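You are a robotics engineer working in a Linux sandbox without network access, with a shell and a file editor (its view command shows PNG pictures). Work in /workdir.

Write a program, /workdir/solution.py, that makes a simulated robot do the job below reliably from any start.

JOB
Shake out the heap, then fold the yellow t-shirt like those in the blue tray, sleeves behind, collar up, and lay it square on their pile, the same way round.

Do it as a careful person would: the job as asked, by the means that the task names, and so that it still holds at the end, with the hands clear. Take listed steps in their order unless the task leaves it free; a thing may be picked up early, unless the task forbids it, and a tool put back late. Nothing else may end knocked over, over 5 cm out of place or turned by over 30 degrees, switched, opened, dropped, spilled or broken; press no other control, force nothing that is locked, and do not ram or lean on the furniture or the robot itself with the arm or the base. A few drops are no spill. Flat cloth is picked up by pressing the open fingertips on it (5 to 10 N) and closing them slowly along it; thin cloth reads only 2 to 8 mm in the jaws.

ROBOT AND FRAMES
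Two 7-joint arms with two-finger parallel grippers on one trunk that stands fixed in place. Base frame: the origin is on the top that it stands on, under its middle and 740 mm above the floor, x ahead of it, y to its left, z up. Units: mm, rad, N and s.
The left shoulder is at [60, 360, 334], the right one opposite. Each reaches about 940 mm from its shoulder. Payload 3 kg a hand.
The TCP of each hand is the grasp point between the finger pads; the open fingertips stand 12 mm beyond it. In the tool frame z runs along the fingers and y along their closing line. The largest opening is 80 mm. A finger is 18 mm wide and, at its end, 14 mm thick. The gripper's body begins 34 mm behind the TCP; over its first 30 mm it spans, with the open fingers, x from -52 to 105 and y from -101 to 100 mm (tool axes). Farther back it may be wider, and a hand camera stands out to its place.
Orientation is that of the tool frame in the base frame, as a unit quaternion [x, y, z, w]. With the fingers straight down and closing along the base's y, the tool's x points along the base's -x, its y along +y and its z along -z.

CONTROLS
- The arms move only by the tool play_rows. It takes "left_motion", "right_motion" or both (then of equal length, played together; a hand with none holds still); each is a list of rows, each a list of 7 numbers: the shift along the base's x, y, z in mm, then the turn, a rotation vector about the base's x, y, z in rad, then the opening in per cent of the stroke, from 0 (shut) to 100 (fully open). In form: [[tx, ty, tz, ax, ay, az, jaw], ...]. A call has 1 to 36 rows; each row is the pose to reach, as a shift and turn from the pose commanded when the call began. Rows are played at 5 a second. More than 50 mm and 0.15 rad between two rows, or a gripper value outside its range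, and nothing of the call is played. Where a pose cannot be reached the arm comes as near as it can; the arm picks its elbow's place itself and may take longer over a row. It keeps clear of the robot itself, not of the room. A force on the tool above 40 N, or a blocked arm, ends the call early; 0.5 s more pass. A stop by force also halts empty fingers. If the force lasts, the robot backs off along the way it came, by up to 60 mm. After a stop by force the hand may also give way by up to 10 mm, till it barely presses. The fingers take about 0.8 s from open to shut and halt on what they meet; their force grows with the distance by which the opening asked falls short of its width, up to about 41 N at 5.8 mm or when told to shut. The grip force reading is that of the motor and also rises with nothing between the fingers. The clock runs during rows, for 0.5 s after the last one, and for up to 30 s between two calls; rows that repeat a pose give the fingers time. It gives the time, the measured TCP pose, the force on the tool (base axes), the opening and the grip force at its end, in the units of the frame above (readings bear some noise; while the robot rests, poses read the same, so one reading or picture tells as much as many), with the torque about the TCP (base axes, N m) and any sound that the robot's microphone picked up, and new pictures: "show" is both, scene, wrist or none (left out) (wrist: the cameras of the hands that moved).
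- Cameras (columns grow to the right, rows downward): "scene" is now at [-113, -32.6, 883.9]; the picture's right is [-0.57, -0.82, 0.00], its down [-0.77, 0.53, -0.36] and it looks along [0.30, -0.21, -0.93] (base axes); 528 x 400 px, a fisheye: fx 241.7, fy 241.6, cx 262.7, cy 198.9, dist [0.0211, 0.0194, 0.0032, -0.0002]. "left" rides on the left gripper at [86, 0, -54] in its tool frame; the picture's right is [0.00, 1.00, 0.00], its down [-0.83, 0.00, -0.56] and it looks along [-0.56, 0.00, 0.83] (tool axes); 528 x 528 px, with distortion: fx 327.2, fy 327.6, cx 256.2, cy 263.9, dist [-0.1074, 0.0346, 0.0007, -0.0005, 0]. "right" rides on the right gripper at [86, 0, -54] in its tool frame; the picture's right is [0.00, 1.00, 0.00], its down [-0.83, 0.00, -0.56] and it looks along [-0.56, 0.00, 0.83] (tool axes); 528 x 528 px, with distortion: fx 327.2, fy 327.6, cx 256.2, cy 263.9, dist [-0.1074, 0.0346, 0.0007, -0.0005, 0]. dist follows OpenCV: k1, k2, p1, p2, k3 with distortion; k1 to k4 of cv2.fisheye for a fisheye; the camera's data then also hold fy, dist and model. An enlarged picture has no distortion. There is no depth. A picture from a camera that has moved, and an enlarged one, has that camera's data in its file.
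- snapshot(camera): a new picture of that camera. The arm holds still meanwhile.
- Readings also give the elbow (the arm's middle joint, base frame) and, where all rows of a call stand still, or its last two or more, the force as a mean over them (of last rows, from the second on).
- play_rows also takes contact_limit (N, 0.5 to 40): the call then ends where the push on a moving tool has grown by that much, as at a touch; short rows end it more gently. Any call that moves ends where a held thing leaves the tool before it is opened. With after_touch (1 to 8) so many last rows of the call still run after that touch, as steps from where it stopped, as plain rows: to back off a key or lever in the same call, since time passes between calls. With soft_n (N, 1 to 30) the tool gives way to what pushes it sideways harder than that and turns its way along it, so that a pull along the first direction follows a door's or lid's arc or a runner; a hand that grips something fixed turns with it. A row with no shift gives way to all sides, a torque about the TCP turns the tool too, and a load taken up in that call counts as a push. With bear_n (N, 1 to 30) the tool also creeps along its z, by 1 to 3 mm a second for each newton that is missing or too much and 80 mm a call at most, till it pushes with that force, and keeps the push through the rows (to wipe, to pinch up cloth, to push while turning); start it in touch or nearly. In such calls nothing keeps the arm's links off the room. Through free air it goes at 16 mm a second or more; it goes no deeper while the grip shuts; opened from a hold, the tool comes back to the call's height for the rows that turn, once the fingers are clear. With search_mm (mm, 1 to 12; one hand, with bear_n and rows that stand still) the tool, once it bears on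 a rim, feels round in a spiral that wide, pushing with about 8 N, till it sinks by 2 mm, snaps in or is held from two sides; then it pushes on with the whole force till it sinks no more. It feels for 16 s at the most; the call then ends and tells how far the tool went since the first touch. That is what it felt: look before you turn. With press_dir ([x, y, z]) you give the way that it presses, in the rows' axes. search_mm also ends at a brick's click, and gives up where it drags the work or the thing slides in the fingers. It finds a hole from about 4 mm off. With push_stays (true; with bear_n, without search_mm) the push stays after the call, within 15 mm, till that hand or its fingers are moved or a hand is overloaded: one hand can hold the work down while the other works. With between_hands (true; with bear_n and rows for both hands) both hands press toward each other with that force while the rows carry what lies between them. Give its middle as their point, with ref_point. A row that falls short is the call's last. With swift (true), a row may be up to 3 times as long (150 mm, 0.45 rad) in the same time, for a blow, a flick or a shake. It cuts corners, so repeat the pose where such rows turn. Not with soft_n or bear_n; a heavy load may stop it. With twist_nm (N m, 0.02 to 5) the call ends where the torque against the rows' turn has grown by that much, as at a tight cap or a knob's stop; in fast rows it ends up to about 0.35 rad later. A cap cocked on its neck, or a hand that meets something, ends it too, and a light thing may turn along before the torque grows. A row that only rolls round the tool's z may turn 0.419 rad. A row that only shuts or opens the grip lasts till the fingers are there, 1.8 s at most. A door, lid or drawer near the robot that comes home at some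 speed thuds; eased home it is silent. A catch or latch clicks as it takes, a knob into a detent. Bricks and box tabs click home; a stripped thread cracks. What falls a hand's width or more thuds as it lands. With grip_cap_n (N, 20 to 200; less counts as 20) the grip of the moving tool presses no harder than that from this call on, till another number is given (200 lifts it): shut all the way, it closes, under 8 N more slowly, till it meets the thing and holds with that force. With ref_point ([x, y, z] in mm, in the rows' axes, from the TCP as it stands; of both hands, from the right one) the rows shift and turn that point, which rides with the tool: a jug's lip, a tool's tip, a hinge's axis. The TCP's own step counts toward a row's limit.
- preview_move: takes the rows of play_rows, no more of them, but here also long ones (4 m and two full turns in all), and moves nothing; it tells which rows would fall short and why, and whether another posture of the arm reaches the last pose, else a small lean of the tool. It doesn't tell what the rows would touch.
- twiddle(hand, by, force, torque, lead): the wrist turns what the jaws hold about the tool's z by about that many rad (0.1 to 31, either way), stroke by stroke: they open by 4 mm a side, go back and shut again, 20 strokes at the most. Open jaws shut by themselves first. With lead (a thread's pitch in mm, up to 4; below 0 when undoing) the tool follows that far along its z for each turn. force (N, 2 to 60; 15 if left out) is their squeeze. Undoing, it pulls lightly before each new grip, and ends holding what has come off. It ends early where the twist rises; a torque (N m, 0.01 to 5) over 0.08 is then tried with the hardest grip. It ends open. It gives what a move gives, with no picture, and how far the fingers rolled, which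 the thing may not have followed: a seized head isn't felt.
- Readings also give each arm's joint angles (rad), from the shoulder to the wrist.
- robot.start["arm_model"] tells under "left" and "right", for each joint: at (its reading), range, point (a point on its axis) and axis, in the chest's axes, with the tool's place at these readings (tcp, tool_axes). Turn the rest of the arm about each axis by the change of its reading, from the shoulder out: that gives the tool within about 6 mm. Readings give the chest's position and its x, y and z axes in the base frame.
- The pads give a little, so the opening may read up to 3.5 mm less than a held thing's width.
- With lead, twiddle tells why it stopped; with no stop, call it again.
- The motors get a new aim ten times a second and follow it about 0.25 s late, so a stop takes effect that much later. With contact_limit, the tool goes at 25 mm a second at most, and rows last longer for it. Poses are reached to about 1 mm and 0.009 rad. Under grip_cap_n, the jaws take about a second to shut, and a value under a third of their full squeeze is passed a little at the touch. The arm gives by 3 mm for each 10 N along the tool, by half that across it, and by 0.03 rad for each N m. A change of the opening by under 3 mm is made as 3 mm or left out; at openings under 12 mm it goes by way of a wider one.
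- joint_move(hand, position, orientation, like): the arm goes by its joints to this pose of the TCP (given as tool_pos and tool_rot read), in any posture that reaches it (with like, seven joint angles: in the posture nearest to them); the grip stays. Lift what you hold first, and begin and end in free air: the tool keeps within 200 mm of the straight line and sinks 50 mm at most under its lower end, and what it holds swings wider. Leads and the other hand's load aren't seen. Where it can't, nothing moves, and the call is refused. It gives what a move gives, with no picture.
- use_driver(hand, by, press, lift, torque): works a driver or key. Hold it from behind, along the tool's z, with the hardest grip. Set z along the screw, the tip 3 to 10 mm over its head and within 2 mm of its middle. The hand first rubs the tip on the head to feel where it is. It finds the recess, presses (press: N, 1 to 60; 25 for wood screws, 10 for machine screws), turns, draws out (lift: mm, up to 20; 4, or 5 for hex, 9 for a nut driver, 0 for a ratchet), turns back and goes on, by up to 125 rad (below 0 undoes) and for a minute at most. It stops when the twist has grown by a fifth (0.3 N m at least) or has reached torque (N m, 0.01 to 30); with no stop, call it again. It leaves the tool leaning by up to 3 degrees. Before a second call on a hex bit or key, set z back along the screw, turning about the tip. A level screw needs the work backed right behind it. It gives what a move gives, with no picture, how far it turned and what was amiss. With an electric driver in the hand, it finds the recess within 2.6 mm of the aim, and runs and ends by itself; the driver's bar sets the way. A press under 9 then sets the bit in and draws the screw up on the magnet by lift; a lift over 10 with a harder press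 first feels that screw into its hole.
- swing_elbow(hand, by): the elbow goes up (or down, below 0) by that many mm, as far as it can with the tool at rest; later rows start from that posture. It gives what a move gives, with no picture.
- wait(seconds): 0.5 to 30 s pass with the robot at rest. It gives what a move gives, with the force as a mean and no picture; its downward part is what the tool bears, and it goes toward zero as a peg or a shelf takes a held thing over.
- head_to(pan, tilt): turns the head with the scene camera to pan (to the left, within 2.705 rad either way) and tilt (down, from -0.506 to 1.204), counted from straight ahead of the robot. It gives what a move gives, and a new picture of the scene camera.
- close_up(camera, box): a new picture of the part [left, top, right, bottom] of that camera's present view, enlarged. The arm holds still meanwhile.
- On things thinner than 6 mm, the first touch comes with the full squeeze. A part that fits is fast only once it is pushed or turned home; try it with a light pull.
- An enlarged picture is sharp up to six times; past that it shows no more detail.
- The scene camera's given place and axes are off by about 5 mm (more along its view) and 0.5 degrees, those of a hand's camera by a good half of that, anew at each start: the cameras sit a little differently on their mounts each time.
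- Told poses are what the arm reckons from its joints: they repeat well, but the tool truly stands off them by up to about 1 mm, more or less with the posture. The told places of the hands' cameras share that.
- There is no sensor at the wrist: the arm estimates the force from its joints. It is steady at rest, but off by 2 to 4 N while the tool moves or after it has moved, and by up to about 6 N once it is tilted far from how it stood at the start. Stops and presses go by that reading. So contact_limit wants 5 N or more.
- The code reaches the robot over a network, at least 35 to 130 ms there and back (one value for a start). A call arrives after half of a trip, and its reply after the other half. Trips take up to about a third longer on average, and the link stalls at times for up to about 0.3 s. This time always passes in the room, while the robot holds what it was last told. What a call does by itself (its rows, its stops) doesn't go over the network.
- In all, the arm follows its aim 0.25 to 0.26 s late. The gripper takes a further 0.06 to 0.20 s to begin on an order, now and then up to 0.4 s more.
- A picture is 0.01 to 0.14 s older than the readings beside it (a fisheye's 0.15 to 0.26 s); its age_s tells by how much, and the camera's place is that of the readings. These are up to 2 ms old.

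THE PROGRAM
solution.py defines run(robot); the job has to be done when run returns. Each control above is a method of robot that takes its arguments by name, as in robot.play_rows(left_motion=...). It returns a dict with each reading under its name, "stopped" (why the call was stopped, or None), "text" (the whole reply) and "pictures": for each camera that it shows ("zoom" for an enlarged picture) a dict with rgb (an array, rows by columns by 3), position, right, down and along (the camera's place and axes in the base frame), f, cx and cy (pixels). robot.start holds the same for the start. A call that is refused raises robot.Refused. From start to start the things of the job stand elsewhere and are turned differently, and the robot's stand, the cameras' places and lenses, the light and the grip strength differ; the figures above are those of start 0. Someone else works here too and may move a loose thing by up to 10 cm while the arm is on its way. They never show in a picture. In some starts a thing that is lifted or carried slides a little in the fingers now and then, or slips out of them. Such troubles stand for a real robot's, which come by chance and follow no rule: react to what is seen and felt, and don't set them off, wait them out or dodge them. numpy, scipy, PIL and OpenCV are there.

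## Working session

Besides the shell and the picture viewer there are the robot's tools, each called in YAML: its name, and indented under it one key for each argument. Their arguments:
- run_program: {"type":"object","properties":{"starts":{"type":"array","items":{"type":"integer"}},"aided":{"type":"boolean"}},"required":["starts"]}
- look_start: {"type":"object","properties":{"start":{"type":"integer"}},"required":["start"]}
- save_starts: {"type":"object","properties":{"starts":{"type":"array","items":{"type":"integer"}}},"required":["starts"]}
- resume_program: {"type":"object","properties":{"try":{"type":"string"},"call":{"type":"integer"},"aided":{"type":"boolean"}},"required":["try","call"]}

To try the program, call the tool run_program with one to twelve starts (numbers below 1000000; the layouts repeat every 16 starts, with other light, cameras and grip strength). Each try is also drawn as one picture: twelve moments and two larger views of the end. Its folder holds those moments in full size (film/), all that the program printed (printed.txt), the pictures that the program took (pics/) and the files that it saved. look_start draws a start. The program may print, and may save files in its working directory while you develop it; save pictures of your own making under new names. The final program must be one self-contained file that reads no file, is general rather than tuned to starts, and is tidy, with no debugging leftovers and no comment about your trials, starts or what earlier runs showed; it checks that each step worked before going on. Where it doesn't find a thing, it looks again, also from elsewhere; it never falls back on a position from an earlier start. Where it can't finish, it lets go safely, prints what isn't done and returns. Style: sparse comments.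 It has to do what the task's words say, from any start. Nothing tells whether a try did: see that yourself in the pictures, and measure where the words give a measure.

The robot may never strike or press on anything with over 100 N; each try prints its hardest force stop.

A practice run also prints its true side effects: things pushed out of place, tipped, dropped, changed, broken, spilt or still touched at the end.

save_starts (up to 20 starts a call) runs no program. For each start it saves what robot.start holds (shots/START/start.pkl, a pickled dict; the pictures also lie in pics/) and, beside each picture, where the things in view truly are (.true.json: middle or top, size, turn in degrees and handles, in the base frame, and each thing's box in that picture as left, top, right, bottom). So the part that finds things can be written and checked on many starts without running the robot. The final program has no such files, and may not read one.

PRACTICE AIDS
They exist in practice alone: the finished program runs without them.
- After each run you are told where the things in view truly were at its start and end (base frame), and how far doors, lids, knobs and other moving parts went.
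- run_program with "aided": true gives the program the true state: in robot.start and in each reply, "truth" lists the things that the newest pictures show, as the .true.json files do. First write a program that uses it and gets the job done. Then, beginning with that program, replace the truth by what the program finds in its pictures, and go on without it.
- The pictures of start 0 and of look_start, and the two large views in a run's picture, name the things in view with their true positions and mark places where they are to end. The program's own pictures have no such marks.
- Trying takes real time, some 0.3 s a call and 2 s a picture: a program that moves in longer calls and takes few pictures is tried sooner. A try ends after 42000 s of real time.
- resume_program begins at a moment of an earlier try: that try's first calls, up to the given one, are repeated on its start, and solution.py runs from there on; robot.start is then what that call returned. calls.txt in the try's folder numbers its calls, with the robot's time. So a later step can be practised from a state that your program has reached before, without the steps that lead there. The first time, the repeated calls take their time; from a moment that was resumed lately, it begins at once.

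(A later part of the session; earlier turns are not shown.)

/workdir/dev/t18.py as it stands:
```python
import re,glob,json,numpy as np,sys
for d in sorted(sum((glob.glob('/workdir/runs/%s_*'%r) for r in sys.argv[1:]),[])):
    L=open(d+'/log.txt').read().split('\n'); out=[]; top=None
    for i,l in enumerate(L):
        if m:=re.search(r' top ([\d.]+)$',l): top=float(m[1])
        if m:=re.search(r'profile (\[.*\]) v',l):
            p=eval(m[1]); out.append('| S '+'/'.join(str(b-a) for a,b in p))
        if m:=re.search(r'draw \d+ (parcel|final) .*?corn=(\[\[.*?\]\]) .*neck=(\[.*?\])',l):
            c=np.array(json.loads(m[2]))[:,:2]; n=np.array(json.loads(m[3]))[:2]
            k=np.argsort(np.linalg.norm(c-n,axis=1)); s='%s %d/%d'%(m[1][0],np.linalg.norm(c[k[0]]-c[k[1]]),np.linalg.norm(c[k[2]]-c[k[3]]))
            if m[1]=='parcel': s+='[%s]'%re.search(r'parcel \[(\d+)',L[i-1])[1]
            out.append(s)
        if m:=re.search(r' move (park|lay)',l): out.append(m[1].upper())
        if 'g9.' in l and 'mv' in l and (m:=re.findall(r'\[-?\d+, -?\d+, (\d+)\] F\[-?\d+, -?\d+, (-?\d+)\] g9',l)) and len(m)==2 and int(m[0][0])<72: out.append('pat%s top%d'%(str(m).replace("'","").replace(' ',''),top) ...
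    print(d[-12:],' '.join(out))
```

run_program:
  starts: [144,162,159,152,154,148,156,150,153,147,158,149]
  aided: true

```text
start 144: the program ran to its end; ended at 330 s after 227 calls; force stops 0; side effects: none; picture: runs/030_start144/film.png
truly, at the start (base frame, mm): yellow t-shirt middle [271.0, 30.0, 31.0], its own corners (two of the hem, then the upper outer ends) [[269.0, 74.0, 2.0], [302.0, 24.0, 1.0], [354.0, -11.0, 1.0], [212.0, 40.0, 1.0]], the middle of its top edge [297.0, -21.0, 22.0], 20% lying open; folded yellow t-shirt middle [550.0, 160.0, 35.0], turned 47.0 degrees; folded yellow t-shirt middle [539.0, 163.0, 14.0], turned 45.0 degrees; shirt tray middle [549.0, 154.0, 6.0], turned 46.0 degrees
truly, at the end (base frame, mm): yellow t-shirt middle [553.0, 155.0, 59.0], its own corners (two of the hem, then the upper outer ends) [[473.0, 187.0, 56.0], [564.0, 255.0, 54.0], [556.0, 190.0, 53.0], [525.0, 195.0, 62.0]], the middle of its top edge [459.0, 235.0, 47.0], 31% lying open; folded yellow t-shirt middle [547.0, 160.0, 35.0], turned 47.0 degrees; folded yellow t-shirt middle [536.0, 164.0, 14.0], turned 44.0 degrees

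start 162: the program ran to its end; ended at 423 s after 278 calls; force stops 0; side effects: none; picture: runs/030_start162/film.png
truly, at the start (base frame, mm): yellow t-shirt middle [454.0, 375.0, 31.0], its own corners (two of the hem, then the upper outer ends) [[444.0, 417.0, 2.0], [485.0, 374.0, 1.0], [543.0, 348.0, 1.0], [394.0, 374.0, 1.0]], the middle of its top edge [489.0, 328.0, 22.0], 20% lying open
truly, at the end (base frame, mm): yellow t-shirt middle [738.0, 447.0, 58.0], its own corners (two of the hem, then the upper outer ends) [[642.0, 448.0, 60.0], [704.0, 534.0, 54.0], [750.0, 494.0, 55.0], [715.0, 508.0, 65.0]], the middle of its top edge [657.0, 528.0, 47.0], 29% lying open; folded yellow t-shirt middle [735.0, 453.0, 35.0], turned 46.0 degrees; folded yellow t-shirt middle [725.0, 457.0, 14.0], turned 44.0 degrees; shirt tray middle [745.0, 449.0, 6.0], turned 45.0 degrees

start 159: the program ran to its end; ended at 417 s after 320 calls; force stops 0; side effects: shirt on the floor; shirt tray was pushed out of place; picture: runs/030_start159/film.png
truly, at the start (base frame, mm): yellow t-shirt middle [189.0, 78.0, 31.0], its own corners (two of the hem, then the upper outer ends) [[179.0, 120.0, 2.0], [220.0, 78.0, 1.0], [278.0, 53.0, 1.0], [129.0, 77.0, 1.0]], the middle of its top edge [224.0, 32.0, 22.0], 20% lying open; folded yellow t-shirt middle [531.0, 117.0, 35.0], turned 42.0 degrees; folded yellow t-shirt middle [524.0, 124.0, 14.0], turned 39.0 degrees; shirt tray middle [529.0, 111.0, 6.0], turned 41.0 degrees
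truly, at the end (base frame, mm): yellow t-shirt middle [530.0, -145.0, -728.0], its own corners (two of the hem, then the upper outer ends) [[559.0, -329.0, -738.0], [604.0, -195.0, -714.0], [316.0, -182.0, -739.0], [638.0, -81.0, -739.0]], the middle of its top edge [488.0, -57.0, -735.0], 44% lying open; folded yellow t-shirt middle [288.0, -233.0, 35.0], turned 37.0 degrees; folded yellow t-shirt middle [283.0, -224.0, 14.0], turned 34.0 degrees
Trying again: stopped in row 5 (right hand): the held thing left the tool; the commanded pose is now the measured one
Trying again: the shirt was not found
Trying again: the shirt was not found
Trying again: the shirt was not found
Trying again: the shirt was not found
Trying again: the shirt was not found
Trying again: the shirt was not found
quit

start 152: the program ran to its end; ended at 505 s after 353 calls; force stops 5, the hardest at 40 N; side effects: shirt is still touched; picture: runs/030_start152/film.png
truly, at the start (base frame, mm): yellow t-shirt middle [330.0, -91.0, 31.0], its own corners (two of the hem, then the upper outer ends) [[373.0, -86.0, 2.0], [326.0, -122.0, 1.0], [294.0, -176.0, 1.0], [336.0, -31.0, 1.0]], the middle of its top edge [280.0, -121.0, 22.0], 20% lying open; folded yellow t-shirt middle [420.0, -425.0, 35.0], turned -41.0 degrees; folded yellow t-shirt middle [424.0, -411.0, 14.0], turned -44.0 degrees; shirt tray middle [414.0, -424.0, 6.0], turned -42.0 degrees
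truly, at the end (base frame, mm): yellow t-shirt middle [434.0, 26.0, 5.0], its own corners (two of the hem, then the upper outer ends) [[489.0, 270.0, 13.0], [674.0, 48.0, 20.0], [463.0, -151.0, 1.0], [259.0, 89.0, 1.0]], the middle of its top edge [285.0, -105.0, 2.0], 92% lying open
Trying again: stopped in row 3 (left hand): the arm was blocked (arm near the robot's body); the commanded pose is now the measured one
quit

start 154: the program ran to its end; ended at 560 s after 344 calls; force stops 0; side effects: shirt is still touched; picture: runs/030_start154/film.png
truly, at the start (base frame, mm): yellow t-shirt middle [364.0, 270.0, 31.0], its own corners (two of the hem, then the upper outer ends) [[325.0, 289.0, 2.0], [385.0, 294.0, 1.0], [441.0, 322.0, 1.0], [327.0, 223.0, 1.0]], the middle of its top edge [422.0, 267.0, 22.0], 20% lying open; folded yellow t-shirt middle [509.0, 543.0, 35.0], turned 93.0 degrees; folded yellow t-shirt middle [497.0, 537.0, 14.0], turned 91.0 degrees; shirt tray middle [512.0, 538.0, 6.0], turned 92.0 degrees
truly, at the end (base frame, mm): yellow t-shirt middle [418.0, 102.0, 9.0], its own corners (two of the hem, then the upper outer ends) [[521.0, 328.0, 2.0], [542.0, 178.0, 3.0], [349.0, -121.0, 8.0], [559.0, 173.0, 1.0]], the middle of its top edge [420.0, -51.0, 2.0], 45% lying open; shirt tray middle [512.0, 538.0, 6.0], turned 92.0 degrees; folded yellow t-shirt middle [497.0, 537.0, 14.0], turned 91.0 degrees; folded yellow t-shirt middle [509.0, 543.0, 35.0], turned 93.0 degrees
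quit

start 148: the program ran to its end; ended at 373 s after 262 calls; force stops 0; side effects: none; picture: runs/030_start148/film.png
truly, at the start (base frame, mm): yellow t-shirt middle [334.0, -119.0, 31.0], its own corners (two of the hem, then the upper outer ends) [[376.0, -107.0, 2.0], [334.0, -150.0, 1.0], [310.0, -208.0, 1.0], [332.0, -58.0, 1.0]], the middle of its top edge [289.0, -155.0, 22.0], 20% lying open; folded yellow t-shirt middle [406.0, -439.0, 35.0], turned -46.0 degrees; folded yellow t-shirt middle [412.0, -430.0, 14.0], turned -48.0 degrees; shirt tray middle [401.0, -437.0, 6.0], turned -47.0 degrees
truly, at the end (base frame, mm): yellow t-shirt middle [403.0, -441.0, 60.0], its own corners (two of the hem, then the upper outer ends) [[446.0, -373.0, 52.0], [456.0, -431.0, 54.0], [452.0, -426.0, 54.0], [400.0, -389.0, 58.0]], the middle of its top edge [485.0, -351.0, 43.0], 29% lying open; folded yellow t-shirt middle [407.0, -439.0, 35.0], turned -46.0 degrees; folded yellow t-shirt middle [413.0, -431.0, 14.0], turned -48.0 degrees; shirt tray middle [402.0, -438.0, 6.0], turned -47.0 degrees

start 156: the program ran to its end; ended at 324 s after 209 calls; force stops 2, the hardest at 40 N; side effects: none; picture: runs/030_start156/film.png
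truly, at the start (base frame, mm): yellow t-shirt middle [362.0, -110.0, 31.0], its own corners (two of the hem, then the upper outer ends) [[405.0, -104.0, 2.0], [358.0, -141.0, 1.0], [327.0, -196.0, 1.0], [367.0, -50.0, 1.0]], the middle of its top edge [312.0, -141.0, 22.0], 20% lying open; folded yellow t-shirt middle [354.0, -483.0, 35.0], turned -43.0 degrees; folded yellow t-shirt middle [358.0, -473.0, 14.0], turned -46.0 degrees; shirt tray middle [349.0, -482.0, 6.0], turned -45.0 degrees
truly, at the end (base frame, mm): yellow t-shirt middle [347.0, -483.0, 59.0], its own corners (two of the hem, then the upper outer ends) [[394.0, -410.0, 54.0], [426.0, -451.0, 57.0], [371.0, -469.0, 50.0], [325.0, -438.0, 55.0]], the middle of its top edge [415.0, -388.0, 47.0], 29% lying open; folded yellow t-shirt middle [352.0, -480.0, 35.0], turned -43.0 degrees; folded yellow t-shirt middle [356.0, -470.0, 14.0], turned -46.0 degrees; shirt tray middle [347.0, -479.0, 6.0], turned -45.0 degrees

start 150: the program ran to its end; ended at 531 s after 369 calls; force stops 0; side effects: shirt is still touched; picture: runs/030_start150/film.png
truly, at the start (base frame, mm): yellow t-shirt middle [515.0, 283.0, 31.0], its own corners (two of the hem, then the upper outer ends) [[529.0, 324.0, 2.0], [541.0, 266.0, 1.0], [577.0, 214.0, 1.0], [464.0, 314.0, 1.0]], the middle of its top edge [521.0, 225.0, 22.0], 20% lying open
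truly, at the end (base frame, mm): yellow t-shirt middle [563.0, 109.0, 13.0], its own corners (two of the hem, then the upper outer ends) [[608.0, 172.0, 7.0], [646.0, 89.0, 5.0], [605.0, 129.0, 5.0], [617.0, 92.0, 17.0]], the middle of its top edge [615.0, 136.0, 25.0], 24% lying open; folded yellow t-shirt middle [815.0, 364.0, 14.0], turned 45.0 degrees; shirt tray middle [826.0, 354.0, 6.0], turned 47.0 degrees; folded yellow t-shirt middle [827.0, 360.0, 35.0], turned 48.0 degrees
Trying again: the cloth could not be pinched
quit

start 153: the program ran to its end; ended at 320 s after 212 calls; force stops 0; side effects: none; picture: runs/030_start153/film.png
truly, at the start (base frame, mm): yellow t-shirt middle [519.0, 374.0, 31.0], its own corners (two of the hem, then the upper outer ends) [[520.0, 418.0, 2.0], [548.0, 365.0, 1.0], [597.0, 325.0, 1.0], [460.0, 390.0, 1.0]], the middle of its top edge [540.0, 320.0, 22.0], 20% lying open
truly, at the end (base frame, mm): yellow t-shirt middle [832.0, 424.0, 59.0], its own corners (two of the hem, then the upper outer ends) [[755.0, 427.0, 73.0], [808.0, 518.0, 58.0], [816.0, 468.0, 51.0], [794.0, 469.0, 66.0]], the middle of its top edge [755.0, 500.0, 47.0], 29% lying open
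Trying again: a pose was out of reach

start 147: the program ran to its end; ended at 493 s after 329 calls; force stops 0; side effects: none; picture: runs/030_start147/film.png
truly, at the start (base frame, mm): yellow t-shirt middle [345.0, -93.0, 31.0], its own corners (two of the hem, then the upper outer ends) [[388.0, -84.0, 2.0], [344.0, -124.0, 1.0], [316.0, -181.0, 1.0], [346.0, -33.0, 1.0]], the middle of its top edge [298.0, -127.0, 22.0], 20% lying open; folded yellow t-shirt middle [410.0, -444.0, 35.0], turned -44.0 degrees; folded yellow t-shirt middle [414.0, -434.0, 14.0], turned -46.0 degrees; shirt tray middle [405.0, -443.0, 6.0], turned -45.0 degrees
truly, at the end (base frame, mm): yellow t-shirt middle [397.0, -442.0, 59.0], its own corners (two of the hem, then the upper outer ends) [[429.0, -392.0, 52.0], [444.0, -415.0, 53.0], [454.0, -429.0, 63.0], [360.0, -386.0, 62.0]], the middle of its top edge [467.0, -350.0, 47.0], 28% lying open; folded yellow t-shirt middle [409.0, -441.0, 35.0], turned -43.0 degrees; folded yellow t-shirt middle [413.0, -431.0, 14.0], turned -46.0 degrees; shirt tray middle [403.0, -440.0, 6.0], turned -45.0 degrees
Trying again: a pose was out of reach

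start 158: the program ran to its end; ended at 497 s after 338 calls; force stops 0; side effects: none; picture: runs/030_start158/film.png
truly, at the start (base frame, mm): yellow t-shirt middle [377.0, 376.0, 31.0], its own corners (two of the hem, then the upper outer ends) [[349.0, 409.0, 2.0], [405.0, 390.0, 1.0], [468.0, 394.0, 1.0], [324.0, 348.0, 1.0]], the middle of its top edge [430.0, 352.0, 22.0], 20% lying open; folded yellow t-shirt middle [421.0, 648.0, 35.0], turned 93.0 degrees; folded yellow t-shirt middle [410.0, 643.0, 14.0], turned 90.0 degrees; shirt tray middle [424.0, 644.0, 6.0], turned 91.0 degrees
truly, at the end (base frame, mm): yellow t-shirt middle [399.0, -127.0, 14.0], its own corners (two of the hem, then the upper outer ends) [[511.0, -287.0, 4.0], [526.0, -286.0, 2.0], [453.0, 2.0, 1.0], [395.0, -52.0, 1.0]], the middle of its top edge [282.0, -37.0, 10.0], 46% lying open
Trying again: a pose was out of reach
Trying again: stopped in row 15 (left hand): the arm was blocked (arm near the other arm); the commanded pose is now the measured one
Trying again: the lowest tip was not caught
quit

start 149: the program ran to its end; ended at 228 s after 151 calls; force stops 0; side effects: none; picture: runs/030_start149/film.png
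truly, at the start (base frame, mm): yellow t-shirt middle [490.0, 325.0, 31.0], its own corners (two of the hem, then the upper outer ends) [[498.0, 368.0, 2.0], [518.0, 311.0, 1.0], [559.0, 264.0, 1.0], [435.0, 349.0, 1.0]], the middle of its top edge [503.0, 268.0, 22.0], 20% lying open
truly, at the end (base frame, mm): yellow t-shirt middle [806.0, 387.0, 58.0], its own corners (two of the hem, then the upper outer ends) [[728.0, 418.0, 55.0], [781.0, 475.0, 56.0], [751.0, 388.0, 55.0], [761.0, 407.0, 60.0]], the middle of its top edge [728.0, 468.0, 47.0], 29% lying open; folded yellow t-shirt middle [801.0, 397.0, 35.0], turned 47.0 degrees
```

```bash
cd /workdir; cat dev/l.sh; python3 dev/t18.py 030; for s in 144 162 148 156 153 147 149; do echo == $s; grep -h "FINAL\|final height" runs/030_start$s/log.txt | cut -c1-260; done
```

```text
#!/bin/sh
for d in "$@"; do echo "== $d"; grep -v ' mv \| draw \| peek \| start \| pick 0\| top \| edges\| tip \|snag [lr][a-z]* 0.0\| rim 2\| place \| tray \[' /workdir/runs/$d/log.txt | sed 's/^\[\([0-9]*\) [0-9]*s\]/\1:/; s/ \[([0-9]*, -*[0-9]*, 35,.*//; s/ \[([0-9]*, -*[0-9]*, 14,.*//; s/(.err.*//;s/shirt area/A/; s/SETBACK/SB/; s/the force on the tool passed.*/FORCE/; s/TEXT play_rows None \([lr]\)[a-z]* hand out of reach, approached as far as the arm can: row [0-9]* /\1 /; s/TEXT preview_move None \([lr]\)[a-z]* hand would fall short: [^(]*/PV \1 /' | cut -c1-${W:-170} | tail -${N:-60} | tr '\n' '|' | tr -s ' '; echo; done
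030_start144 | S 178/180/178/181/180/178 p 154/180[189] PARK p 176/180[201] p 176/180[200] LAY f 194/179
030_start147 | S 161/165/169/171/171/167 p 125/174[180] PARK p 167/170[177] p 167/170[178] LAY f 179/167
030_start148 | S 158/161/166/174/178/184 p 142/172[193] PARK p 169/172[187] PARK p 189/172[195] p 189/172[194] LAY f 196/168
030_start149 | S 181/180/177/181/176/170 p 169/184[183] p 169/184[182] LAY f 188/181
030_start150 | S 169/172/174/178/185/192 pat[(18,2),(18,2)] top38 p 144/175[191] PARK p 190/173[205] PARK p 201/170[204] PARK p 209/173[209] | S 176/174/174/179/183/189
030_start152 | S 170/169/170/171/170/176
030_start153 | S 161/171/175/178/182/177 p 158/188[194] PARK p 180/188[198] p 180/188[197] LAY pat[(67,5),(68,6)] top34 f 208/185
030_start154 | S 181/184/178/180/182/179 p 153/170[186] | S 169/175/173/183/183/185
030_start156 | S 176/181/181/184/187/186 p 152/181[191] PARK p 174/177[191] p 174/177[192] LAY f 194/172
030_start158 | S 157/164/166/171/172/174 p 159/174[180]
030_start159 | S 180/181/182/186/189/188
030_start162 | S 173/177/177/181/185/186 p 201/183[201] PARK p 180/181[191] p 180/181[192] LAY f 187/179
== 144
[224 326s] final height 65.25318846387427 TRUE centre [ 0. -8.] corners [[-90, -106], [88, -107], [82, 111], [-111, 93]] neck [ -5. 116.] top 82.0 piles [(547, 160, 35, 47), (536, 164, 14, 44), (546, 155, 6, 46)]
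[224 326s] FINAL beyond [[11.0, 4.0], [13.0, 5.0]] off [-3. -5.] skew -1 hull 3255.75 2760.0
== 162
[275 419s] final height 68.83750341488903 TRUE centre [-2. -6.] corners [[-91, -108], [87, -104], [88, 107], [-98, 99]] neck [ -0. 108.] top 77.0 piles [(735, 453, 35, 46), (725, 457, 14, 44), (745, 449, 6, 45)]
[275 419s] FINAL beyond [[10.0, -2.0], [-1.0, 6.0]] off [-4.  1.] skew 1 hull 3222.0 2752.0
== 148
[259 371s] final height 83.31034245658226 TRUE centre [-1. -4.] corners [[-85, -99], [82, -108], [97, 104], [-98, 110]] neck [ -9. 117.] top 85.0 piles [(407, -439, 35, -46), (413, -431, 14, -48), (402, -438, 6, -47)]
[259 371s] FINAL beyond [[2.0, -1.0], [2.0, 12.0]] off [-1.  1.] skew 0 hull 3411.0 2768.0
== 156
[206 321s] final height 68.96357198577985 TRUE centre [-2. -6.] corners [[-87, -103], [84, -99], [90, 110], [-103, 94]] neck [-17. 110.] top 82.0 piles [(352, -480, 35, -43), (356, -470, 14, -46), (347, -479, 6, -45)]
[206 321s] FINAL beyond [[6.0, -5.0], [1.0, 12.0]] off [-0. -2.] skew 1 hull 3294.0 2708.0
== 153
[209 316s] final height 60.130155433544715 TRUE centre [ 2. -5.] corners [[-91, -102], [94, -98], [109, 93], [-98, 77]] neck [ -2. 103.] top 84.0 piles [(827, 426, 35, 43), (819, 433, 14, 40), (825, 421, 6, 42)]
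[209 316s] FINAL beyond [[6.0, -3.0], [15.0, 4.0]] off [ 1. -0.] skew -1 hull 3078.0 2548.0
== 147
[326 490s] final height 74.15269932961806 TRUE centre [-8. -9.] corners [[-83, -111], [84, -101], [78, 107], [-100, 97]] neck [-20. 106.] top 85.0 piles [(409, -441, 35, -43), (413, -431, 14, -46), (403, -440, 6, -45)]
[326 490s] FINAL beyond [[6.0, -0.0], [-8.0, 7.0]] off [-2. -1.] skew 5 hull 3186.0 2576.0
== 149
[148 224s] final height 73.73412064301654 TRUE centre [ -4. -10.] corners [[-96, -107], [84, -109], [96, 94], [-92, 98]] neck [  2. 102.] top 80.0 piles [(801, 397, 35, 47), (791, 401, 14, 44), (800, 392, 6, 46)]
[148 224s] FINAL beyond [[7.0, -0.0], [4.0, 0.0]] off [-3. -3.] skew -3 hull 3417.75 2784.0
```

```bash
cd /workdir; for s in 159 152 154 150 158 147 162; do echo == $s; grep -h "laid\|REJECTED\|SETBACK\|strip \[\|parcel \[\|\] half\|\] move\|QUIT\|END\|ASIDE\|MISSED\|SNAGGED\|length" runs/030_start$s/log.txt | cut -c1-90 | tr '\n' ';' | sed 's/  */ /g'; echo; done
```

```text
== 159
[9 12s] ASIDE [array([591., 47.]), array([ 390., -143.]), array([ 282., -245.])];[29 39s] tray [ 393. -143.] 130 [228. 287.] moved [ 2. -2.] -0.6;[40 51s] tray [ 283. -245.] 130 [228. 287.] moved [ 1. -1.] -0.5;[63 85s] length 399;[71 95s] length 417;[98 131s] laid shoulders;[118 157s] laid hem;[137 184s] laid shoulders;[152 206s] half -2.0 2.0 5.0 intact 3.0 v -433.0 7.0 [0. 2.] 0;[164 224s] strip [191. 441.] 0.94;[179 232s] REJECTED strip;[199 262s] length 397;[207 275s] length 393;[210 280s] SETBACK stopped in row 5 (right hand): the held thing left the tool; the comman;[229 304s] SETBACK the shirt was not found;[247 326s] SETBACK the shirt was not found;[265 349s] SETBACK the shirt was not found;[283 372s] SETBACK the shirt was not found;[301 394s] SETBACK the shirt was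 not found;[319 417s] SETBACK the shirt was not found;[320 417s] QUIT;
== 152
[35 43s] length 410;[43 56s] length 421;[72 98s] laid side;[91 124s] laid side;[113 157s] laid side;[134 188s] laid hem;[153 213s] laid shoulders;[172 243s] half -15.0 -11.0 2.0 intact 5.0 v -431.0 2.0 [-2. 1.] 0;[182 259s] strip [182. 432.] 0.9;[191 273s] SETBACK stopped in row 3 (left hand): the arm was blocked (arm near the robot's;[201 287s] tray [ 416. -423.] 48 [226. 285.] moved [-0. -1.] -0.0;[206 294s] REJECTED parcel;[228 326s] length 399;[236 337s] length 436;[266 380s] laid shoulders;[289 413s] laid hem;[304 436s] half -34.0 -16.0 -14.0 intact 10.0 v -431.0 1.0 [ 4. -1.] 0;[313 445s] REJECTED half;[330 472s] laid side;[350 505s] QUIT;
== 154
[28 44s] length 417;[57 94s] laid side;[77 127s] laid hem;[94 155s] half -16.0 -4.0 -0.0 intact 12.0 v -432.0 10.0 [-1. 1.] 1;[106 184s] strip [187. 439.] 0.92;[117 208s] tray [511. 540.] -178 [225. 284.] moved [0. 0.] 360.0;[120 214s] parcel [186. 206.] 0.93 [-19. -19.] at [375. 12.] 171 872;[120 214s] REJECTED parcel;[141 242s] length 381;[149 254s] length 460;[176 295s] laid side;[195 325s] laid side;[214 349s] laid side;[235 385s] laid shoulders;[255 422s] half -10.0 -2.0 5.0 intact 5.0 v -433.0 1.0 [1. 3.] 0;[267 440s] strip [188. 435.] 0.93;[292 481s] REJECTED strip;[313 523s] length 376;[321 534s] length 428;[340 560s] QUIT;
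== 150
[30 41s] length 431;[60 83s] laid side;[81 110s] laid side;[101 135s] laid hem;[109 146s] MISSED ['left'];[113 151s] MISSED ['left'];[117 157s] MISSED ['left'];[118 158s] SETBACK the cloth could not be pinched;[144 191s] laid side;[163 216s] laid shoulders;[178 236s] half -14.0 -9.0 1.0 intact 3.0 v -434.0 8.0 [0. 1.] 0;[188 251s] strip [195. 442.] 0.9;[202 282s] tray [826. 355.] 137 [228. 288.] moved [ 0. -0.] -0.0;[204 284s] parcel [191. 238.] 0.88 [ 4. -12.] at [568. 135.] 31 2800;[208 290s] move park [440. 20.] 91;[224 319s] tray [826. 355.] 137 [228. 288.] moved [ 0. -0.] 0.1;[226 322s] parcel [205. 232.] 0.89 [ 5. -21.] at [441. 26.] 85 2588;[237 333s] move park [440. 50.] 85;[251 358s] tray [826. 355.] 137 [228. 288.] moved [-0. 0.] -0.0;[254 363s] parcel [204. 241.] 0.88 [ -2. -16.] at [450. 50.] 85 2344;[265 374s] move park [470. 50.] 115;[278 396s] tray [826. 355.] 137 [228. 288.] moved [-0. 0.] -0.0;[280 400s] parcel [209. 240.] 0.86 [ -4. -16.] at [472. 53.] 116 2100;[280 400s] REJECTED parcel;[295 420s] laid side;[312 445s] laid side;[333 476s] laid shoulders;[349 499s] half -12.0 -8.0 -2.0 intact 4.0 v -434.0 5.0 [-1. 3.] -1;[359 516s] strip [190. 439.] 0.92;[368 531s] QUIT;
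== 158
[28 38s] length 446;[57 77s] laid side;[79 111s] laid shoulders;[103 144s] laid hem;[123 176s] laid side;[149 214s] SETBACK a pose was out of reach;[181 266s] laid hem;[199 294s] half -28.0 -7.0 -3.0 intact 5.0 v -440.0 1.0 [-1. -1.] 0;[210 313s] strip [175. 439.] 0.93;[217 325s] SETBACK stopped in row 15 (left hand): the arm was blocked (arm near the other ;[226 337s] tray [430. 644.] -179 [228. 288.] moved [-0. 0.] -0.1;[231 345s] parcel [180. 202.] 0.93 [ 8. -45.] at [384. -9.] 171 2152;[231 345s] REJECTED parcel;[265 391s] SETBACK the lowest tip was not caught;[300 440s] length 400;[308 454s] length 359;[316 466s] length 375;[324 477s] length 394;[338 497s] QUIT;
== 147
[38 55s] length 435;[65 95s] laid side;[84 123s] laid side;[102 153s] laid side;[124 184s] laid side;[146 213s] laid side;[165 240s] laid shoulders;[184 271s] laid hem;[203 300s] half -17.0 -13.0 -10.0 intact 2.0 v -434.0 4.0 [ 3. -9.] 0;[216 320s] strip [174. 439.] 0.95;[229 348s] tray [ 404. -443.] 45 [226. 286.] moved [ 0. -0.] 0.0;[232 353s] parcel [180. 217.] 0.88 [ 0. -16.] at [346. -1.] 177 2340;[235 357s] move park [380. 110.] -108;[254 385s] SETBACK a pose was out of reach;[265 398s] tray [ 403. -443.] 45 [226. 285.] moved [-1. -1.] 0.0;[270 405s] parcel [177. 231.] 0.93 [ -0. -23.] at [381. 95.] -106 2660;[271 405s] move slide [ 440. -160.] 30;[284 426s] tray [ 441. -159.] 30 [227. 287.] moved [-1. 2.] 0.4;[287 430s] parcel [178. 226.] 0.92 [ -1. -20.] at [375. 98.] -105 2748;[295 442s] move lay [ 441. -159.] 30;[310 472s] tray [ 442. -159.] 30 [226. 285.] moved [0. 0.] -0.1;[322 487s] tray [ 403. -440.] 46 [226. 285.] moved [-2. 2.] 0.5;[324 488s] tray [ 403. -440.] 45 [226. 285.] moved [-0. 0.] -0.0;[329 493s] END;
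== 162
[28 48s] length 461;[55 86s] laid side;[75 120s] laid shoulders;[95 149s] laid side;[114 175s] laid side;[136 206s] laid hem;[164 247s] laid shoulders;[181 278s] half -9.0 -4.0 2.0 intact 5.0 v -434.0 4.0 [-2. 1.] 0;[191 294s] strip [188. 439.] 0.94;[202 312s] tray [745. 448.] 135 [228. 288.] moved [ 0. -1.] -0.0;[204 314s] parcel [201. 218.] 0.88 [ 12. -18.] at [432. 220.] 95 2416;[208 320s] move park [410. 80.] 80;[221 340s] tray [745. 448.] 135 [228. 289.] moved [0. 0.] -0.0;[224 346s] parcel [191. 230.] 0.91 [ 7. -21.] at [418. 90.] 79 2780;[225 346s] move slide [650. 260.] 135;[236 361s] tray [652. 260.] 134 [229. 290.] moved [ 2. -1.] -0.9;[238 364s] parcel [192. 230.] 0.91 [ 6. -22.] at [419. 90.] 79 2752;[243 373s] move lay [652. 260.] 134;[259 401s] tray [652. 260.] 134 [229. 289.] moved [-0. -0.] -0.0;[271 416s] tray [744. 450.] 135 [229. 289.] moved [0. 2.] -0.3;[273 417s] tray [744. 450.] 135 [229. 289.] moved [ 0. -0.] -0.2;[278 423s] END;
```

```bash
cd /workdir; sed -n '/^\[164 /,/^\[212 /p' runs/030_start159/log.txt | grep -v "snag\|pick\| place " | cut -c1-230 | head -90; ls runs/030_start159/d*.png | tr '\n' ' '
```

```text
[164 224s] strip [191. 441.] 0.94
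[164 224s] profile [(-88, 92), (-90, 91), (-92, 90), (-94, 92), (-96, 93), (-97, 91)] v -436 4
[164 224s] draw 24 strip cent=[461,108,7] corn=[[370,-116,10],[660,178,4],[535,301,10],[236,13,4]] own_=[[332,-84,11],[274,-22,14],[501,230,29],[569,131,22]] neck=[602,248,2] top_=33
[164 224s] effort 45333 slide 0
[165 224s]   TEXT preview_move None right hand would fall short: row 10, 11, 12, 13 (row 10: the arm is stretched; short by 6.0 mm and 0.017 rad; another posture of the arm reaches the last pose)
[166 224s]   TEXT preview_move None right hand would fall short: row 10, 11, 12, 13 (row 10: the arm is stretched; short by 6.0 mm and 0.017 rad; another posture of the arm reaches the last pose)
[167 224s]   TEXT preview_move None right hand would fall short: row 10, 11, 12, 13, 15 (row 10: the arm is stretched; short by 6.0 mm and 0.017 rad; another posture of the arm reaches the last pose)
[168 224s]   TEXT preview_move None right hand would fall short: row 10, 11, 12, 13, 15, 16, 17 (row 10: the arm is stretched; short by 6.0 mm and 0.017 rad; another posture of the arm reaches the last pose)
[169 224s]   TEXT preview_move None right hand would fall short: row 10, 11, 12, 13, 15, 16, 17, 18 (row 10: the arm is stretched; short by 6.0 mm and 0.017 rad; another posture of the arm reaches the last pose)
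[170 224s]   TEXT preview_move None left hand would fall short: row 18, 19, 20, 21, 22, 23, 24, 25, 26, 27, 28, 29, 30, 31, 32, 33, 34, 35, 36 (row 18: the arm would meet the other arm; short by 24.0 mm and 5.917 rad; another post
[171 227s]   mv 6371 l [522, 399, 379] F[0, 1, 1] g39.8 q[0.5, -0.3, -0.5, 2.3, -0.2, 1.2, -0.5] e(47,54) r [519, -401, 381] F[-1, -1, -1] g40.2 q[0.0, -0.3, -0.1, 2.3, -0.0, 1.2, -0.6] e(18,11)
[172 229s]   mv 6377 l [520, 400, 380] F[-1, 0, 0] g39.8 q[-0.1, -0.3, -0.0, 2.3, 0.0, 1.2, -0.6] e(7,-1)
[173 229s]   TEXT preview_move None right hand would fall short: row 16 (row 16: the arm is stretched; short by 8.0 mm and 0.017 rad; no clear posture reaches the last pose from here; it does with the tool turned by [0.349, -0.367
[174 230s]   mv 6380 l [520, 400, 380] F[0, 0, 0] g39.8 q[-0.1, -0.3, -0.0, 2.3, 0.0, 1.2, -0.6] e(7,-1) r [520, -400, 380] F[-1, -1, 0] g40.2 q[0.0, -0.3, -0.1, 2.3, -0.0, 1.2, -0.6] e(17,11)
[175 230s]   TEXT preview_move None right hand would fall short: row 16 (row 16: the arm is stretched; short by 9.0 mm and 0.017 rad; no clear posture reaches the last pose from here; it does with the tool turned by [0.349, -0.367
[176 231s]   mv 6384 l [520, 400, 380] F[0, 0, 0] g39.8 q[-0.1, -0.3, -0.0, 2.3, 0.0, 1.2, -0.6] e(7,-1) r [520, -400, 380] F[-1, -1, -1] g40.2 q[0.0, -0.3, -0.1, 2.3, -0.0, 1.2, -0.6] e(16,11)
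[177 231s]   TEXT preview_move None right hand would fall short: row 16 (row 16: the arm is stretched; short by 7.0 mm and 0.017 rad; no clear posture reaches the last pose from here; it does with the tool turned by [0.349, -0.367
[178 232s]   mv 6387 l [519, 400, 380] F[-1, 0, 0] g39.8 q[-0.1, -0.3, 0.0, 2.3, -0.0, 1.2, -0.6] e(8,-1) r [520, -400, 381] F[-1, -1, -1] g40.2 q[0.1, -0.3, -0.1, 2.3, -0.0, 1.2, -0.6] e(17,11)
[179 232s]   TEXT preview_move None right hand would fall short: row 16 (row 16: the arm is stretched; short by 7.0 mm and 0.017 rad; no clear posture reaches the last pose from here; it does with the tool turned by [0.349, -0.367
[179 232s] set NONE of 6 least inf slack 42.0
[179 232s] set NONE of 0 least inf slack 42.0
[179 232s] REJECTED strip
[179 232s] shirt area 79228 False None yoke 0.35/0.47 []
[179 232s] draw 25 state cent=[461,108,7] corn=[[370,-116,10],[660,178,4],[535,301,10],[236,13,4]] own_=[[332,-84,11],[274,-22,14],[501,230,29],[569,131,22]] neck=[602,248,2] top_=33
[179 232s] grips []
[179 232s] set NONE of 0 least inf slack 0.0
[181 234s]   mv 6392 l [563, 274, 110] F[0, 1, 1] g39.8 q[0.0, 0.3, 0.1, 2.3, 0.1, 0.5, -0.5] e(-129,-16) r [520, -399, 379] F[0, -2, 0] g40.2 q[0.1, -0.3, -0.1, 2.3, -0.0, 1.2, -0.6] e(17,11)
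[182 234s] set 0 of 6 False
[183 236s]   mv 6427 l [564, 272, 22] F[0, -1, 2] g39.8 q[0.1, 0.5, 0.1, 2.3, 0.0, 0.4, -0.5] e(-175,-21) r [520, -401, 380] F[-1, -1, 0] g40.2 q[0.0, -0.3, -0.1, 2.3, -0.0, 1.2, -0.6] e(17,11)
[184 238s]   mv 6493 l [556, 262, 16] F[1, 1, 6] g11.3 q[0.1, 0.5, 0.1, 2.3, 0.0, 0.3, -0.4] e(-179,-26)
[185 240s]   mv 6551 l [556, 262, 20] F[-1, 0, 0] g2.3 q[0.1, 0.5, 0.1, 2.3, 0.0, 0.3, -0.4] e(-178,-26)
[185 240s] gaps [2.3]
[186 244s]   mv 6724 l [555, 71, 740] F[1, 0, 1] g2.3 q[0.2, -0.2, 0.2, 1.5, 0.3, 1.2, -0.4] e(-31,-21) r [670, -175, 340] F[-1, 0, -4] g80.0 q[0.2, 0.6, -0.3, 1.4, 1.3, 2.0, -2.2] e(-193,-19)
[188 246s]   mv 6785 r [579, -94, 309] F[-1, 0, -4] g80.0 q[0.3, 0.3, -0.2, 2.2, 1.7, 1.5, -2.4] e(-133,-33)
[189 246s] tip [583.  63. 296.]
[190 246s] peek 26 hang cent=[570,57,506] corn=[[645,38,474],[577,125,557],[502,79,531],[523,-16,326]] own_=[[594,1,289],[567,86,318],[502,79,531],[645,38,474]] neck=[577,69,730] top_=747 [(288, -233, 35, 37), (283, -224, 14, 34)]
[191 251s]   mv 6915 r [583, 66, 296] F[-1, -1, -4] g3.9 q[0.4, 0.5, -0.0, 2.0, 2.0, 1.5, -2.5] e(-205,-92)
[192 252s]   mv 6975 l [575, 178, 470] F[0, 0, -1] g2.3 q[0.3, -0.3, -0.1, 2.2, 0.7, 1.0, -1.3] e(4,7) r [575, -178, 520] F[-2, 0, -2] g3.9 q[0.3, -0.3, -0.1, 2.2, 1.0, 1.0, -1.5] e(21,17)
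[193 254s]   mv 7051 l [575, 177, 470] F[1, 1, 0] g79.6 q[0.3, -0.3, -0.1, 2.1, 0.7, 1.0, -1.3] e(3,7)
[194 257s]   mv 7147 l [670, 175, 340] F[1, 0, 0] g79.6 q[0.1, 0.6, -0.2, 1.4, 1.3, 2.0, -2.2] e(-186,-9) r [553, -70, 740] F[-1, 0, -3] g3.5 q[0.2, -0.2, 0.2, 1.5, 0.3, 1.2, -0.4] e(-30,-22)
[196 258s]   mv 7200 l [582, 96, 395] F[-1, 0, 0] g79.6 q[0.2, 0.1, -0.1, 2.2, 1.7, 1.5, -2.3] e(-91,-18)
[197 258s] tip [607. -14. 350.]
[198 258s] peek 27 hang cent=[566,-51,545] corn=[[632,-100,449],[615,-9,349],[503,24,418],[534,-121,418]] own_=[[539,-70,762],[555,-52,725],[515,17,398],[622,-99,436]] neck=[628,-31,336] top_=771 [(288, -233, 35, 37), (283, -224, 
[199 262s]   mv 7326 l [608, -19, 350] F[0, 1, 0] g3.9 q[0.3, 0.4, 0.0, 2.0, 1.9, 1.5, -2.4] e(-173,-60)
[199 262s] length 397
[200 263s]   mv 7393 l [575, 159, 520] F[1, 0, 0] g3.9 q[0.2, -0.3, -0.0, 2.1, 1.0, 1.0, -1.5] e(12,5) r [575, -159, 471] F[-2, 0, -3] g3.5 q[0.3, -0.2, -0.0, 2.1, 0.7, 0.9, -1.3] e(0,2)
[201 264s]   mv 7449 r [575, -159, 470] F[-2, 0, -3] g80.0 q[0.3, -0.2, -0.0, 2.1, 0.7, 1.0, -1.3] e(-2,2)
[202 266s]   mv 7518 l [556, 70, 740] F[1, 2, 0] g3.9 q[0.1, -0.2, 0.3, 1.4, 0.3, 1.2, -0.4] e(-35,-26) r [670, -175, 339] F[-2, 0, -4] g80.0 q[0.1, 0.6, -0.2, 1.5, 1.2, 1.9, -2.2] e(-183,-7)
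[204 268s]   mv 7571 r [586, -95, 353] F[-2, 0, -3] g80.0 q[0.2, 0.2, -0.1, 2.2, 1.7, 1.5, -2.4] e(-111,-21)
[205 268s] tip [573. 112. 350.]
[206 268s] peek 28 hang cent=[562,44,550] corn=[[607,-20,327],[606,93,499],[500,85,576],[498,-18,388]] own_=[[599,-24,333],[545,31,371],[532,82,569],[606,93,499]] neck=[551,75,721] top_=762 [(288, -233, 35, 37), (283, -224, 14, 34
[207 275s]   mv 7899 r [573, 117, 350] F[0, -2, -5] g2.0 q[0.4, 0.4, 0.1, 2.0, 2.1, 1.3, -2.5] e(-190,-87)
[207 275s] length 393
[208 277s]   mv 8016 l [575, 158, 470] F[0, 0, 0] g3.9 q[0.2, -0.2, 0.0, 2.1, 0.7, 1.0, -1.3] e(-4,-3) r [576, -156, 520] F[-2, -1, -3] g2.0 q[0.2, -0.3, 0.0, 2.1, 1.0, 1.0, -1.5] e(9,2)
[209 278s]   mv 8064 l [575, 157, 470] F[0, 0, 0] g80.0 q[0.2, -0.2, 0.0, 2.1, 0.7, 0.9, -1.3] e(-4,-3)
[210 280s]   TEXT play_rows stopped in row 5 (right hand): the held thing left the tool; the commanded pose is now the measured one 
[210 280s]   mv 8133 l [656, 172, 359] F[-1, 0, -1] g80.0 q[0.1, 0.4, -0.1, 1.6, 1.2, 1.7, -2.2] e(-153,-6) r [559, -84, 707] F[-1, 0, 0] g0.0 q[0.1, -0.2, 0.3, 1.6, 0.4, 1.1, -0.5] e(-16,-23)
[210 280s] SETBACK stopped in row 5 (right hand): the held thing left the tool; the commanded pose is now the measured one
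[211 280s] peek 29 setback cent=[530,-145,-728] corn=[[579,-333,-737],[673,-40,-738],[402,-59,-734],[317,-192,-736]] own_=[[559,-329,-738],[604,-195,-710],[316,-182,-739],[638,-81,-739]] neck=[487,-57,-735] top_=-697 [(288, -233, 
[212 281s]   mv 8170 l [656, 172, 364] F[0, 0, 0] g49.9 q[0.1, 0.4, -0.1, 1.6, 1.2, 1.7, -2.2] e(-153,-7)
runs/030_start159/d01_tray.png runs/030_start159/d02_tray.png runs/030_start159/d03_tray.png runs/030_start159/d04_state.png runs/030_start159/d05_hang.png runs/030_start159/d06_hang.png runs/030_start159/d07_hang.png runs/030_start159/d08_held.png runs/030_start159/d09_state.png runs/030_start159/d10_edge.png runs/030_start159/d11_face.png runs/030_start159/d12_held.png runs/030_start159/d13_state.png runs/030_start159/d14_edge.png runs/030_start159/d15_face.png runs/030_start159/d16_held.png runs/030_start159/d17_state.png runs/030_start159/d18_edge.png runs/030_start159/d19_face.png runs/030_start159/d20_held.png runs/030_start159/d21_state.png runs/030_start159/d22_side.png runs/030_start159/d23_side.png runs/030_start159/d24_strip.png runs/030_start159/d25_state.png runs/030_start159/d26_hang.png runs/030_start159/d27_hang.png runs/030_start159/d28_hang.png runs/030_start159/d29_setback.png runs/030_start159/d30_setback.png runs/030_start159/d31_setback.png runs/030_start159/d32_setback.png runs/030_start159/d33_setback.png runs/030_start159/d34_setback.png runs/030_start159/d35_setback.png 
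```

```bash
cd /workdir; sed -n '/def fold_across/,/# Stacking/p' src/c_job.py
```

```text
    def fold_across(self, strip):
        """Fold the collar end over onto the hem end."""
        width, length = self.pile_size
        frame, size = strip.box(self.frame.angle)
        points = [strip.edge_from(frame.world(s * (width / 2 - 24), 0), frame.along) for s in (-1, 1)]
        note("strip", size.round(), round(strip.area / size.prod(), 2)); profile(strip, self.frame); draw("strip", strip, marks=points)  #DEV
        if not self.neat(strip, size, (width + 1, SHIRT_LENGTH + 8), (20, 26)):
            return False
        crease = frame.world(0, size[1] / 2 - length - 27) @ frame.along
        shirt, docks = Frame(frame.world(0, size[1] / 2), frame.angle)[None], self.docks()
        slides = {s: (cross_fold_cost(self.table, shirt, s) + docks.stacking_cost(parcel_from(shirt, s)))[0] for s in SLIDES}
        fold = self.get_set(self.folds(points, frame.along, [crease] * 2, [32] * 2, slides, width=42, over=1, thickness=7), NEARLY)
        if not fold:
            return self.draw_strip(strip, frame)
        self.shifts = 0
        self.turn_over(fold, frame.along, "parcel")
        self.shirt_at = parcel_from(shirt[0], fold[-1]).origin
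        return True

    def draw_strip(self, strip, frame):
        """Draw the strip along by its hem, so that its collar end comes within reach."""
        edges = share_out(*(strip.edge_from(frame.world(u, 0), -frame.along) for u in (-70, 70)))
        pinch = Pinch(self.table, edges, -frame.along, back_to_back(edges), over=8, tilt=8, thickness=7)
        choices = []
        for distance in (110, 80, 50):
            ends = {h: vec(grip - distance * frame.along, 26) for h, grip in pinch.grips.items()}
            pull = {h: [at(vec(pinch.grips[h], 30)), at(end, leaning(h, end, back_to_back(edges)[h], True, pinch.apart))] for h, end in ends.items()}
            if min(self.table.room(end[:2]) for end in ends.values()) > 25:
                choices.append((pinch.then(pull), pull))
        choice = self.get_set(choices, NEARLY)
        if choice:
            self.pinch(pinch)
            self.arms.move(choice[1], 30.0)
            self.release(40, -25 * frame.along)
        return bool(choice)

    # Stacking
```

```bash
cd /workdir; cat > dev/s.sh <<'EOF'
#!/bin/sh
# s.sh RUN FROM TO : log between two call numbers
awk -v a=$2 -v b=$3 '{n=substr($1,2)+0} n>=a && n<=b' /workdir/runs/$1/log.txt | grep -v "snag\|pick 0\| profile" | sed 's/ cent=.*//; s/; another posture.*//; s/; no clear.*//; s/TEXT preview_move None/PV/; s/TEXT play_rows/TX/; s/would fall short//; s/ e([-0-9,]*)//g; s/, /,/g' | cut -c1-${W:-200}
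EOF
chmod +x dev/s.sh; dev/s.sh 030_start152 182 206; echo; dev/s.sh 030_start158 210 219; grep -h " edges" runs/030_start1{44,59,52,54,58,50,62,47}/log.txt
```

```text
[182 259s] strip [182. 432.] 0.9
[182 259s] draw 27 strip
[182 259s] effort 23031 slide 0
[184 262s]   mv 8224 l [190,46,111] F[-3,1,-1] g42.5 q[0.7,-0.1,0.6,3.0,0.4,-0.1,-0.4] r [227,-64,110] F[-1,-1,-3] g42.5 q[1.6,-0.1,-0.4,2.9,1.1,0.1,-1.6]
[185 263s]   mv 8229 l [190,45,110] F[-2,2,-1] g42.5 q[0.5,-0.1,1.0,3.0,0.7,-0.1,-0.6]
[186 264s]   mv 8234 r [227,-64,110] F[-2,-2,-3] g42.5 q[2.0,-0.1,-0.8,3.0,0.9,0.0,-1.5]
[187 264s] set 0 of 6 False
[188 267s]   mv 8267 l [183,63,21] F[-2,1,0] g42.5 q[0.8,0.5,0.5,3.0,0.5,-0.5,-0.6] r [222,-73,21] F[-1,-1,-1] g42.5 q[2.2,0.5,-0.8,2.7,2.0,0.4,-2.4]
[189 270s]   TX stopped in row 8 (right hand): the held thing left the tool; the commanded pose is now the measured one 
[189 270s]   mv 8386 l [197,66,18] F[0,0,2] g10.9 q[0.8,0.5,0.5,2.9,0.5,-0.6,-0.6] r [238,-70,16] F[0,-1,1] g9.0 q[2.1,0.5,-0.8,2.7,2.0,0.5,-2.4]
[190 271s]   mv 8439 l [198,66,24] F[0,0,0] g3.1 q[0.8,0.4,0.5,3.0,0.5,-0.5,-0.6] r [238,-71,23] F[-1,0,-3] g6.2 q[2.1,0.5,-0.8,2.7,2.0,0.4,-2.4]
[190 271s] gaps [3.1,6.2]
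[191 273s]   TX stopped in row 3 (left hand): the arm was blocked (arm near the robot's body); the commanded pose is now the measured one 
[191 273s]   mv 8509 l [240,76,89] F[-2,2,-1] g3.1 q[0.0,0.1,0.9,3.0,-0.2,-0.2,-0.2] r [279,-56,87] F[-2,1,-2] g5.9 q[2.1,0.2,-1.0,2.8,1.3,0.3,-2.0]
[191 273s] SETBACK stopped in row 3 (left hand): the arm was blocked (arm near the robot's body); the commanded pose is now the measured one
[192 273s] peek 28 setback
[193 274s]   mv 8579 l [240,75,93] F[0,-1,-1] g49.5 q[-0.1,0.0,0.9,3.0,-0.4,-0.1,-0.1]
[194 276s]   mv 8631 r [278,-56,91] F[0,-1,-3] g49.9 q[2.1,0.2,-1.0,2.8,1.3,0.3,-1.9]
[195 277s]   TX None left hand out of reach,approached as far as the arm can: row 1 (row 1: joint 4 at its end (1 is at the shoulder); short by 27.0 mm and 0.0 rad)
[195 277s]   mv 8635 l [239,76,93] F[0,-1,-1] g49.5 q[-0.1,0.0,0.9,3.0,-0.4,-0.1,-0.1]
[196 278s]   mv 8639 r [278,-56,120] F[1,0,-2] g49.9 q[2.0,-0.1,-1.0,2.9,0.5,0.2,-1.3]
[197 280s]   TX None left hand out of reach,approached as far as the arm can: row 1 (row 1: joint 4 at its end (1 is at the shoulder); short by 104.0 mm and 0.157 rad)
[197 280s]   mv 8647 l [239,76,93] F[0,-1,-1] g49.5 q[-0.1,0.0,0.9,3.0,-0.4,-0.1,-0.1] r [326,-124,171] F[0,0,-4] g49.9 q[1.3,-0.4,-0.8,2.9,-0.3,0.4,-0.7]
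[198 283s]   mv 8658 r [519,-400,380] F[-2,0,-2] g49.9 q[-0.1,-0.3,-0.0,2.3,-0.0,1.2,-0.6]
[199 286s]   mv 8667 l [520,400,380] F[-3,1,0] g49.5 q[-0.1,-0.3,0.0,2.3,0.0,1.2,-0.6]
[199 286s] JUMPED []
[200 287s]   mv 8674 l [520,400,380] F[-4,2,0] g49.5 q[-0.1,-0.3,0.0,2.3,0.0,1.2,-0.6] r [476,-432,348] F[-2,0,-2] g49.9 q[-0.2,-0.1,0.0,2.2,0.0,1.5,0.0]
[201 287s] tray [ 416. -423.] 48 [226. 285.] moved [-0. -1.] -0.0
[201 287s] pile [ 420. -423.] 49 [184. 225.] 0 ('err',array([-1., 2.]),0.3)
[202 289s]   mv 8683 l [520,400,381] F[-4,0,0] g49.5 q[-0.1,-0.3,0.0,2.3,0.0,1.2,-0.6] r [520,-401,380] F[-2,-1,-2] g49.9 q[-0.1,-0.3,-0.0,2.3,-0.0,1.2,-0.6]
[204 293s]   mv 8697 l [392,46,376] F[-1,1,0] g49.5 q[0.2,-0.2,0.5,2.1,0.1,1.5,-0.1] r [520,-400,380] F[1,0,-1] g49.9 q[-0.1,-0.3,-0.0,2.3,-0.0,1.2,-0.6]
[205 294s]   mv 8703 l [392,46,377] F[0,0,0] g49.5 q[0.7,-0.2,0.0,2.1,0.0,1.5,-0.0]
[206 294s] REJECTED parcel
[206 294s] shirt area 68104 False None yoke 0.37/0.54 []
[206 294s] draw 29 state
[206 294s] grips []
[206 294s] set NONE of 0 least inf slack 0.0

[210 313s] strip [175. 439.] 0.93
[210 313s] draw 31 strip
[210 313s] effort 3137 slide 60
[212 315s]   mv 8428 l [661,13,111] F[0,-1,-1] g40.4 q[0.2,0.7,0.3,1.6,0.1,0.8,-1.4] r [633,-125,109] F[0,1,-2] g43.2 q[0.5,0.5,-0.1,2.0,0.5,0.6,-1.4]
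[213 315s] set 0 of 6 False
[214 317s]   mv 8453 l [663,12,21] F[0,-1,0] g40.4 q[0.2,0.9,0.3,1.6,0.1,0.7,-1.4] r [633,-124,21] F[-1,0,0] g43.2 q[0.4,0.7,-0.0,1.9,0.6,0.5,-1.5]
[215 319s]   mv 8564 l [648,15,17] F[2,0,7] g8.4 q[0.2,0.9,0.3,1.6,0.1,0.6,-1.4] r [620,-123,17] F[0,0,10] g8.8 q[0.4,0.7,-0.0,2.0,0.6,0.5,-1.5]
[216 321s]   mv 8640 l [646,15,20] F[0,-2,1] g3.2 q[0.2,0.9,0.3,1.6,0.1,0.7,-1.4] r [617,-122,20] F[0,1,-2] g1.6 q[0.4,0.7,-0.0,2.0,0.6,0.5,-1.5]
[216 321s] gaps [3.2,1.6]
[217 325s]   TX stopped in row 15 (left hand): the arm was blocked (arm near the other arm); the commanded pose is now the measured one 
[217 325s]   mv 8805 l [341,66,86] F[1,0,0] g3.2 q[-0.2,0.2,0.9,2.8,0.3,0.1,-1.3] r [322,-67,86] F[0,0,-1] g1.6 q[0.7,0.1,0.2,2.7,1.1,0.1,-1.5]
[217 325s] SETBACK stopped in row 15 (left hand): the arm was blocked (arm near the other arm); the commanded pose is now the measured one
[218 325s] peek 32 setback
[219 326s]   mv 8864 l [342,66,91] F[0,-1,-2] g50.4 q[-0.2,0.2,1.0,2.8,0.3,0.2,-1.3]
[8 10s] edges (array([ 0.70901267, -0.70519574]), np.float64(522.0))
[9 12s] edges (array([ 0.68769937, -0.72599558]), np.float64(462.0))
[8 9s] edges (array([0.70493753, 0.7092694 ]), np.float64(546.0))
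[8 12s] edges (array([0.99999029, 0.00440643]), np.float64(706.0))
[8 12s] edges (array([0.99996807, 0.00799145]), np.float64(710.0))
[10 14s] edges (array([ 0.70169438, -0.71247807]), np.float64(502.0))
[8 12s] edges (array([ 0.71934045, -0.6946577 ]), np.float64(410.0))
[10 14s] edges (array([0.70710678, 0.70710678]), np.float64(522.0))
```

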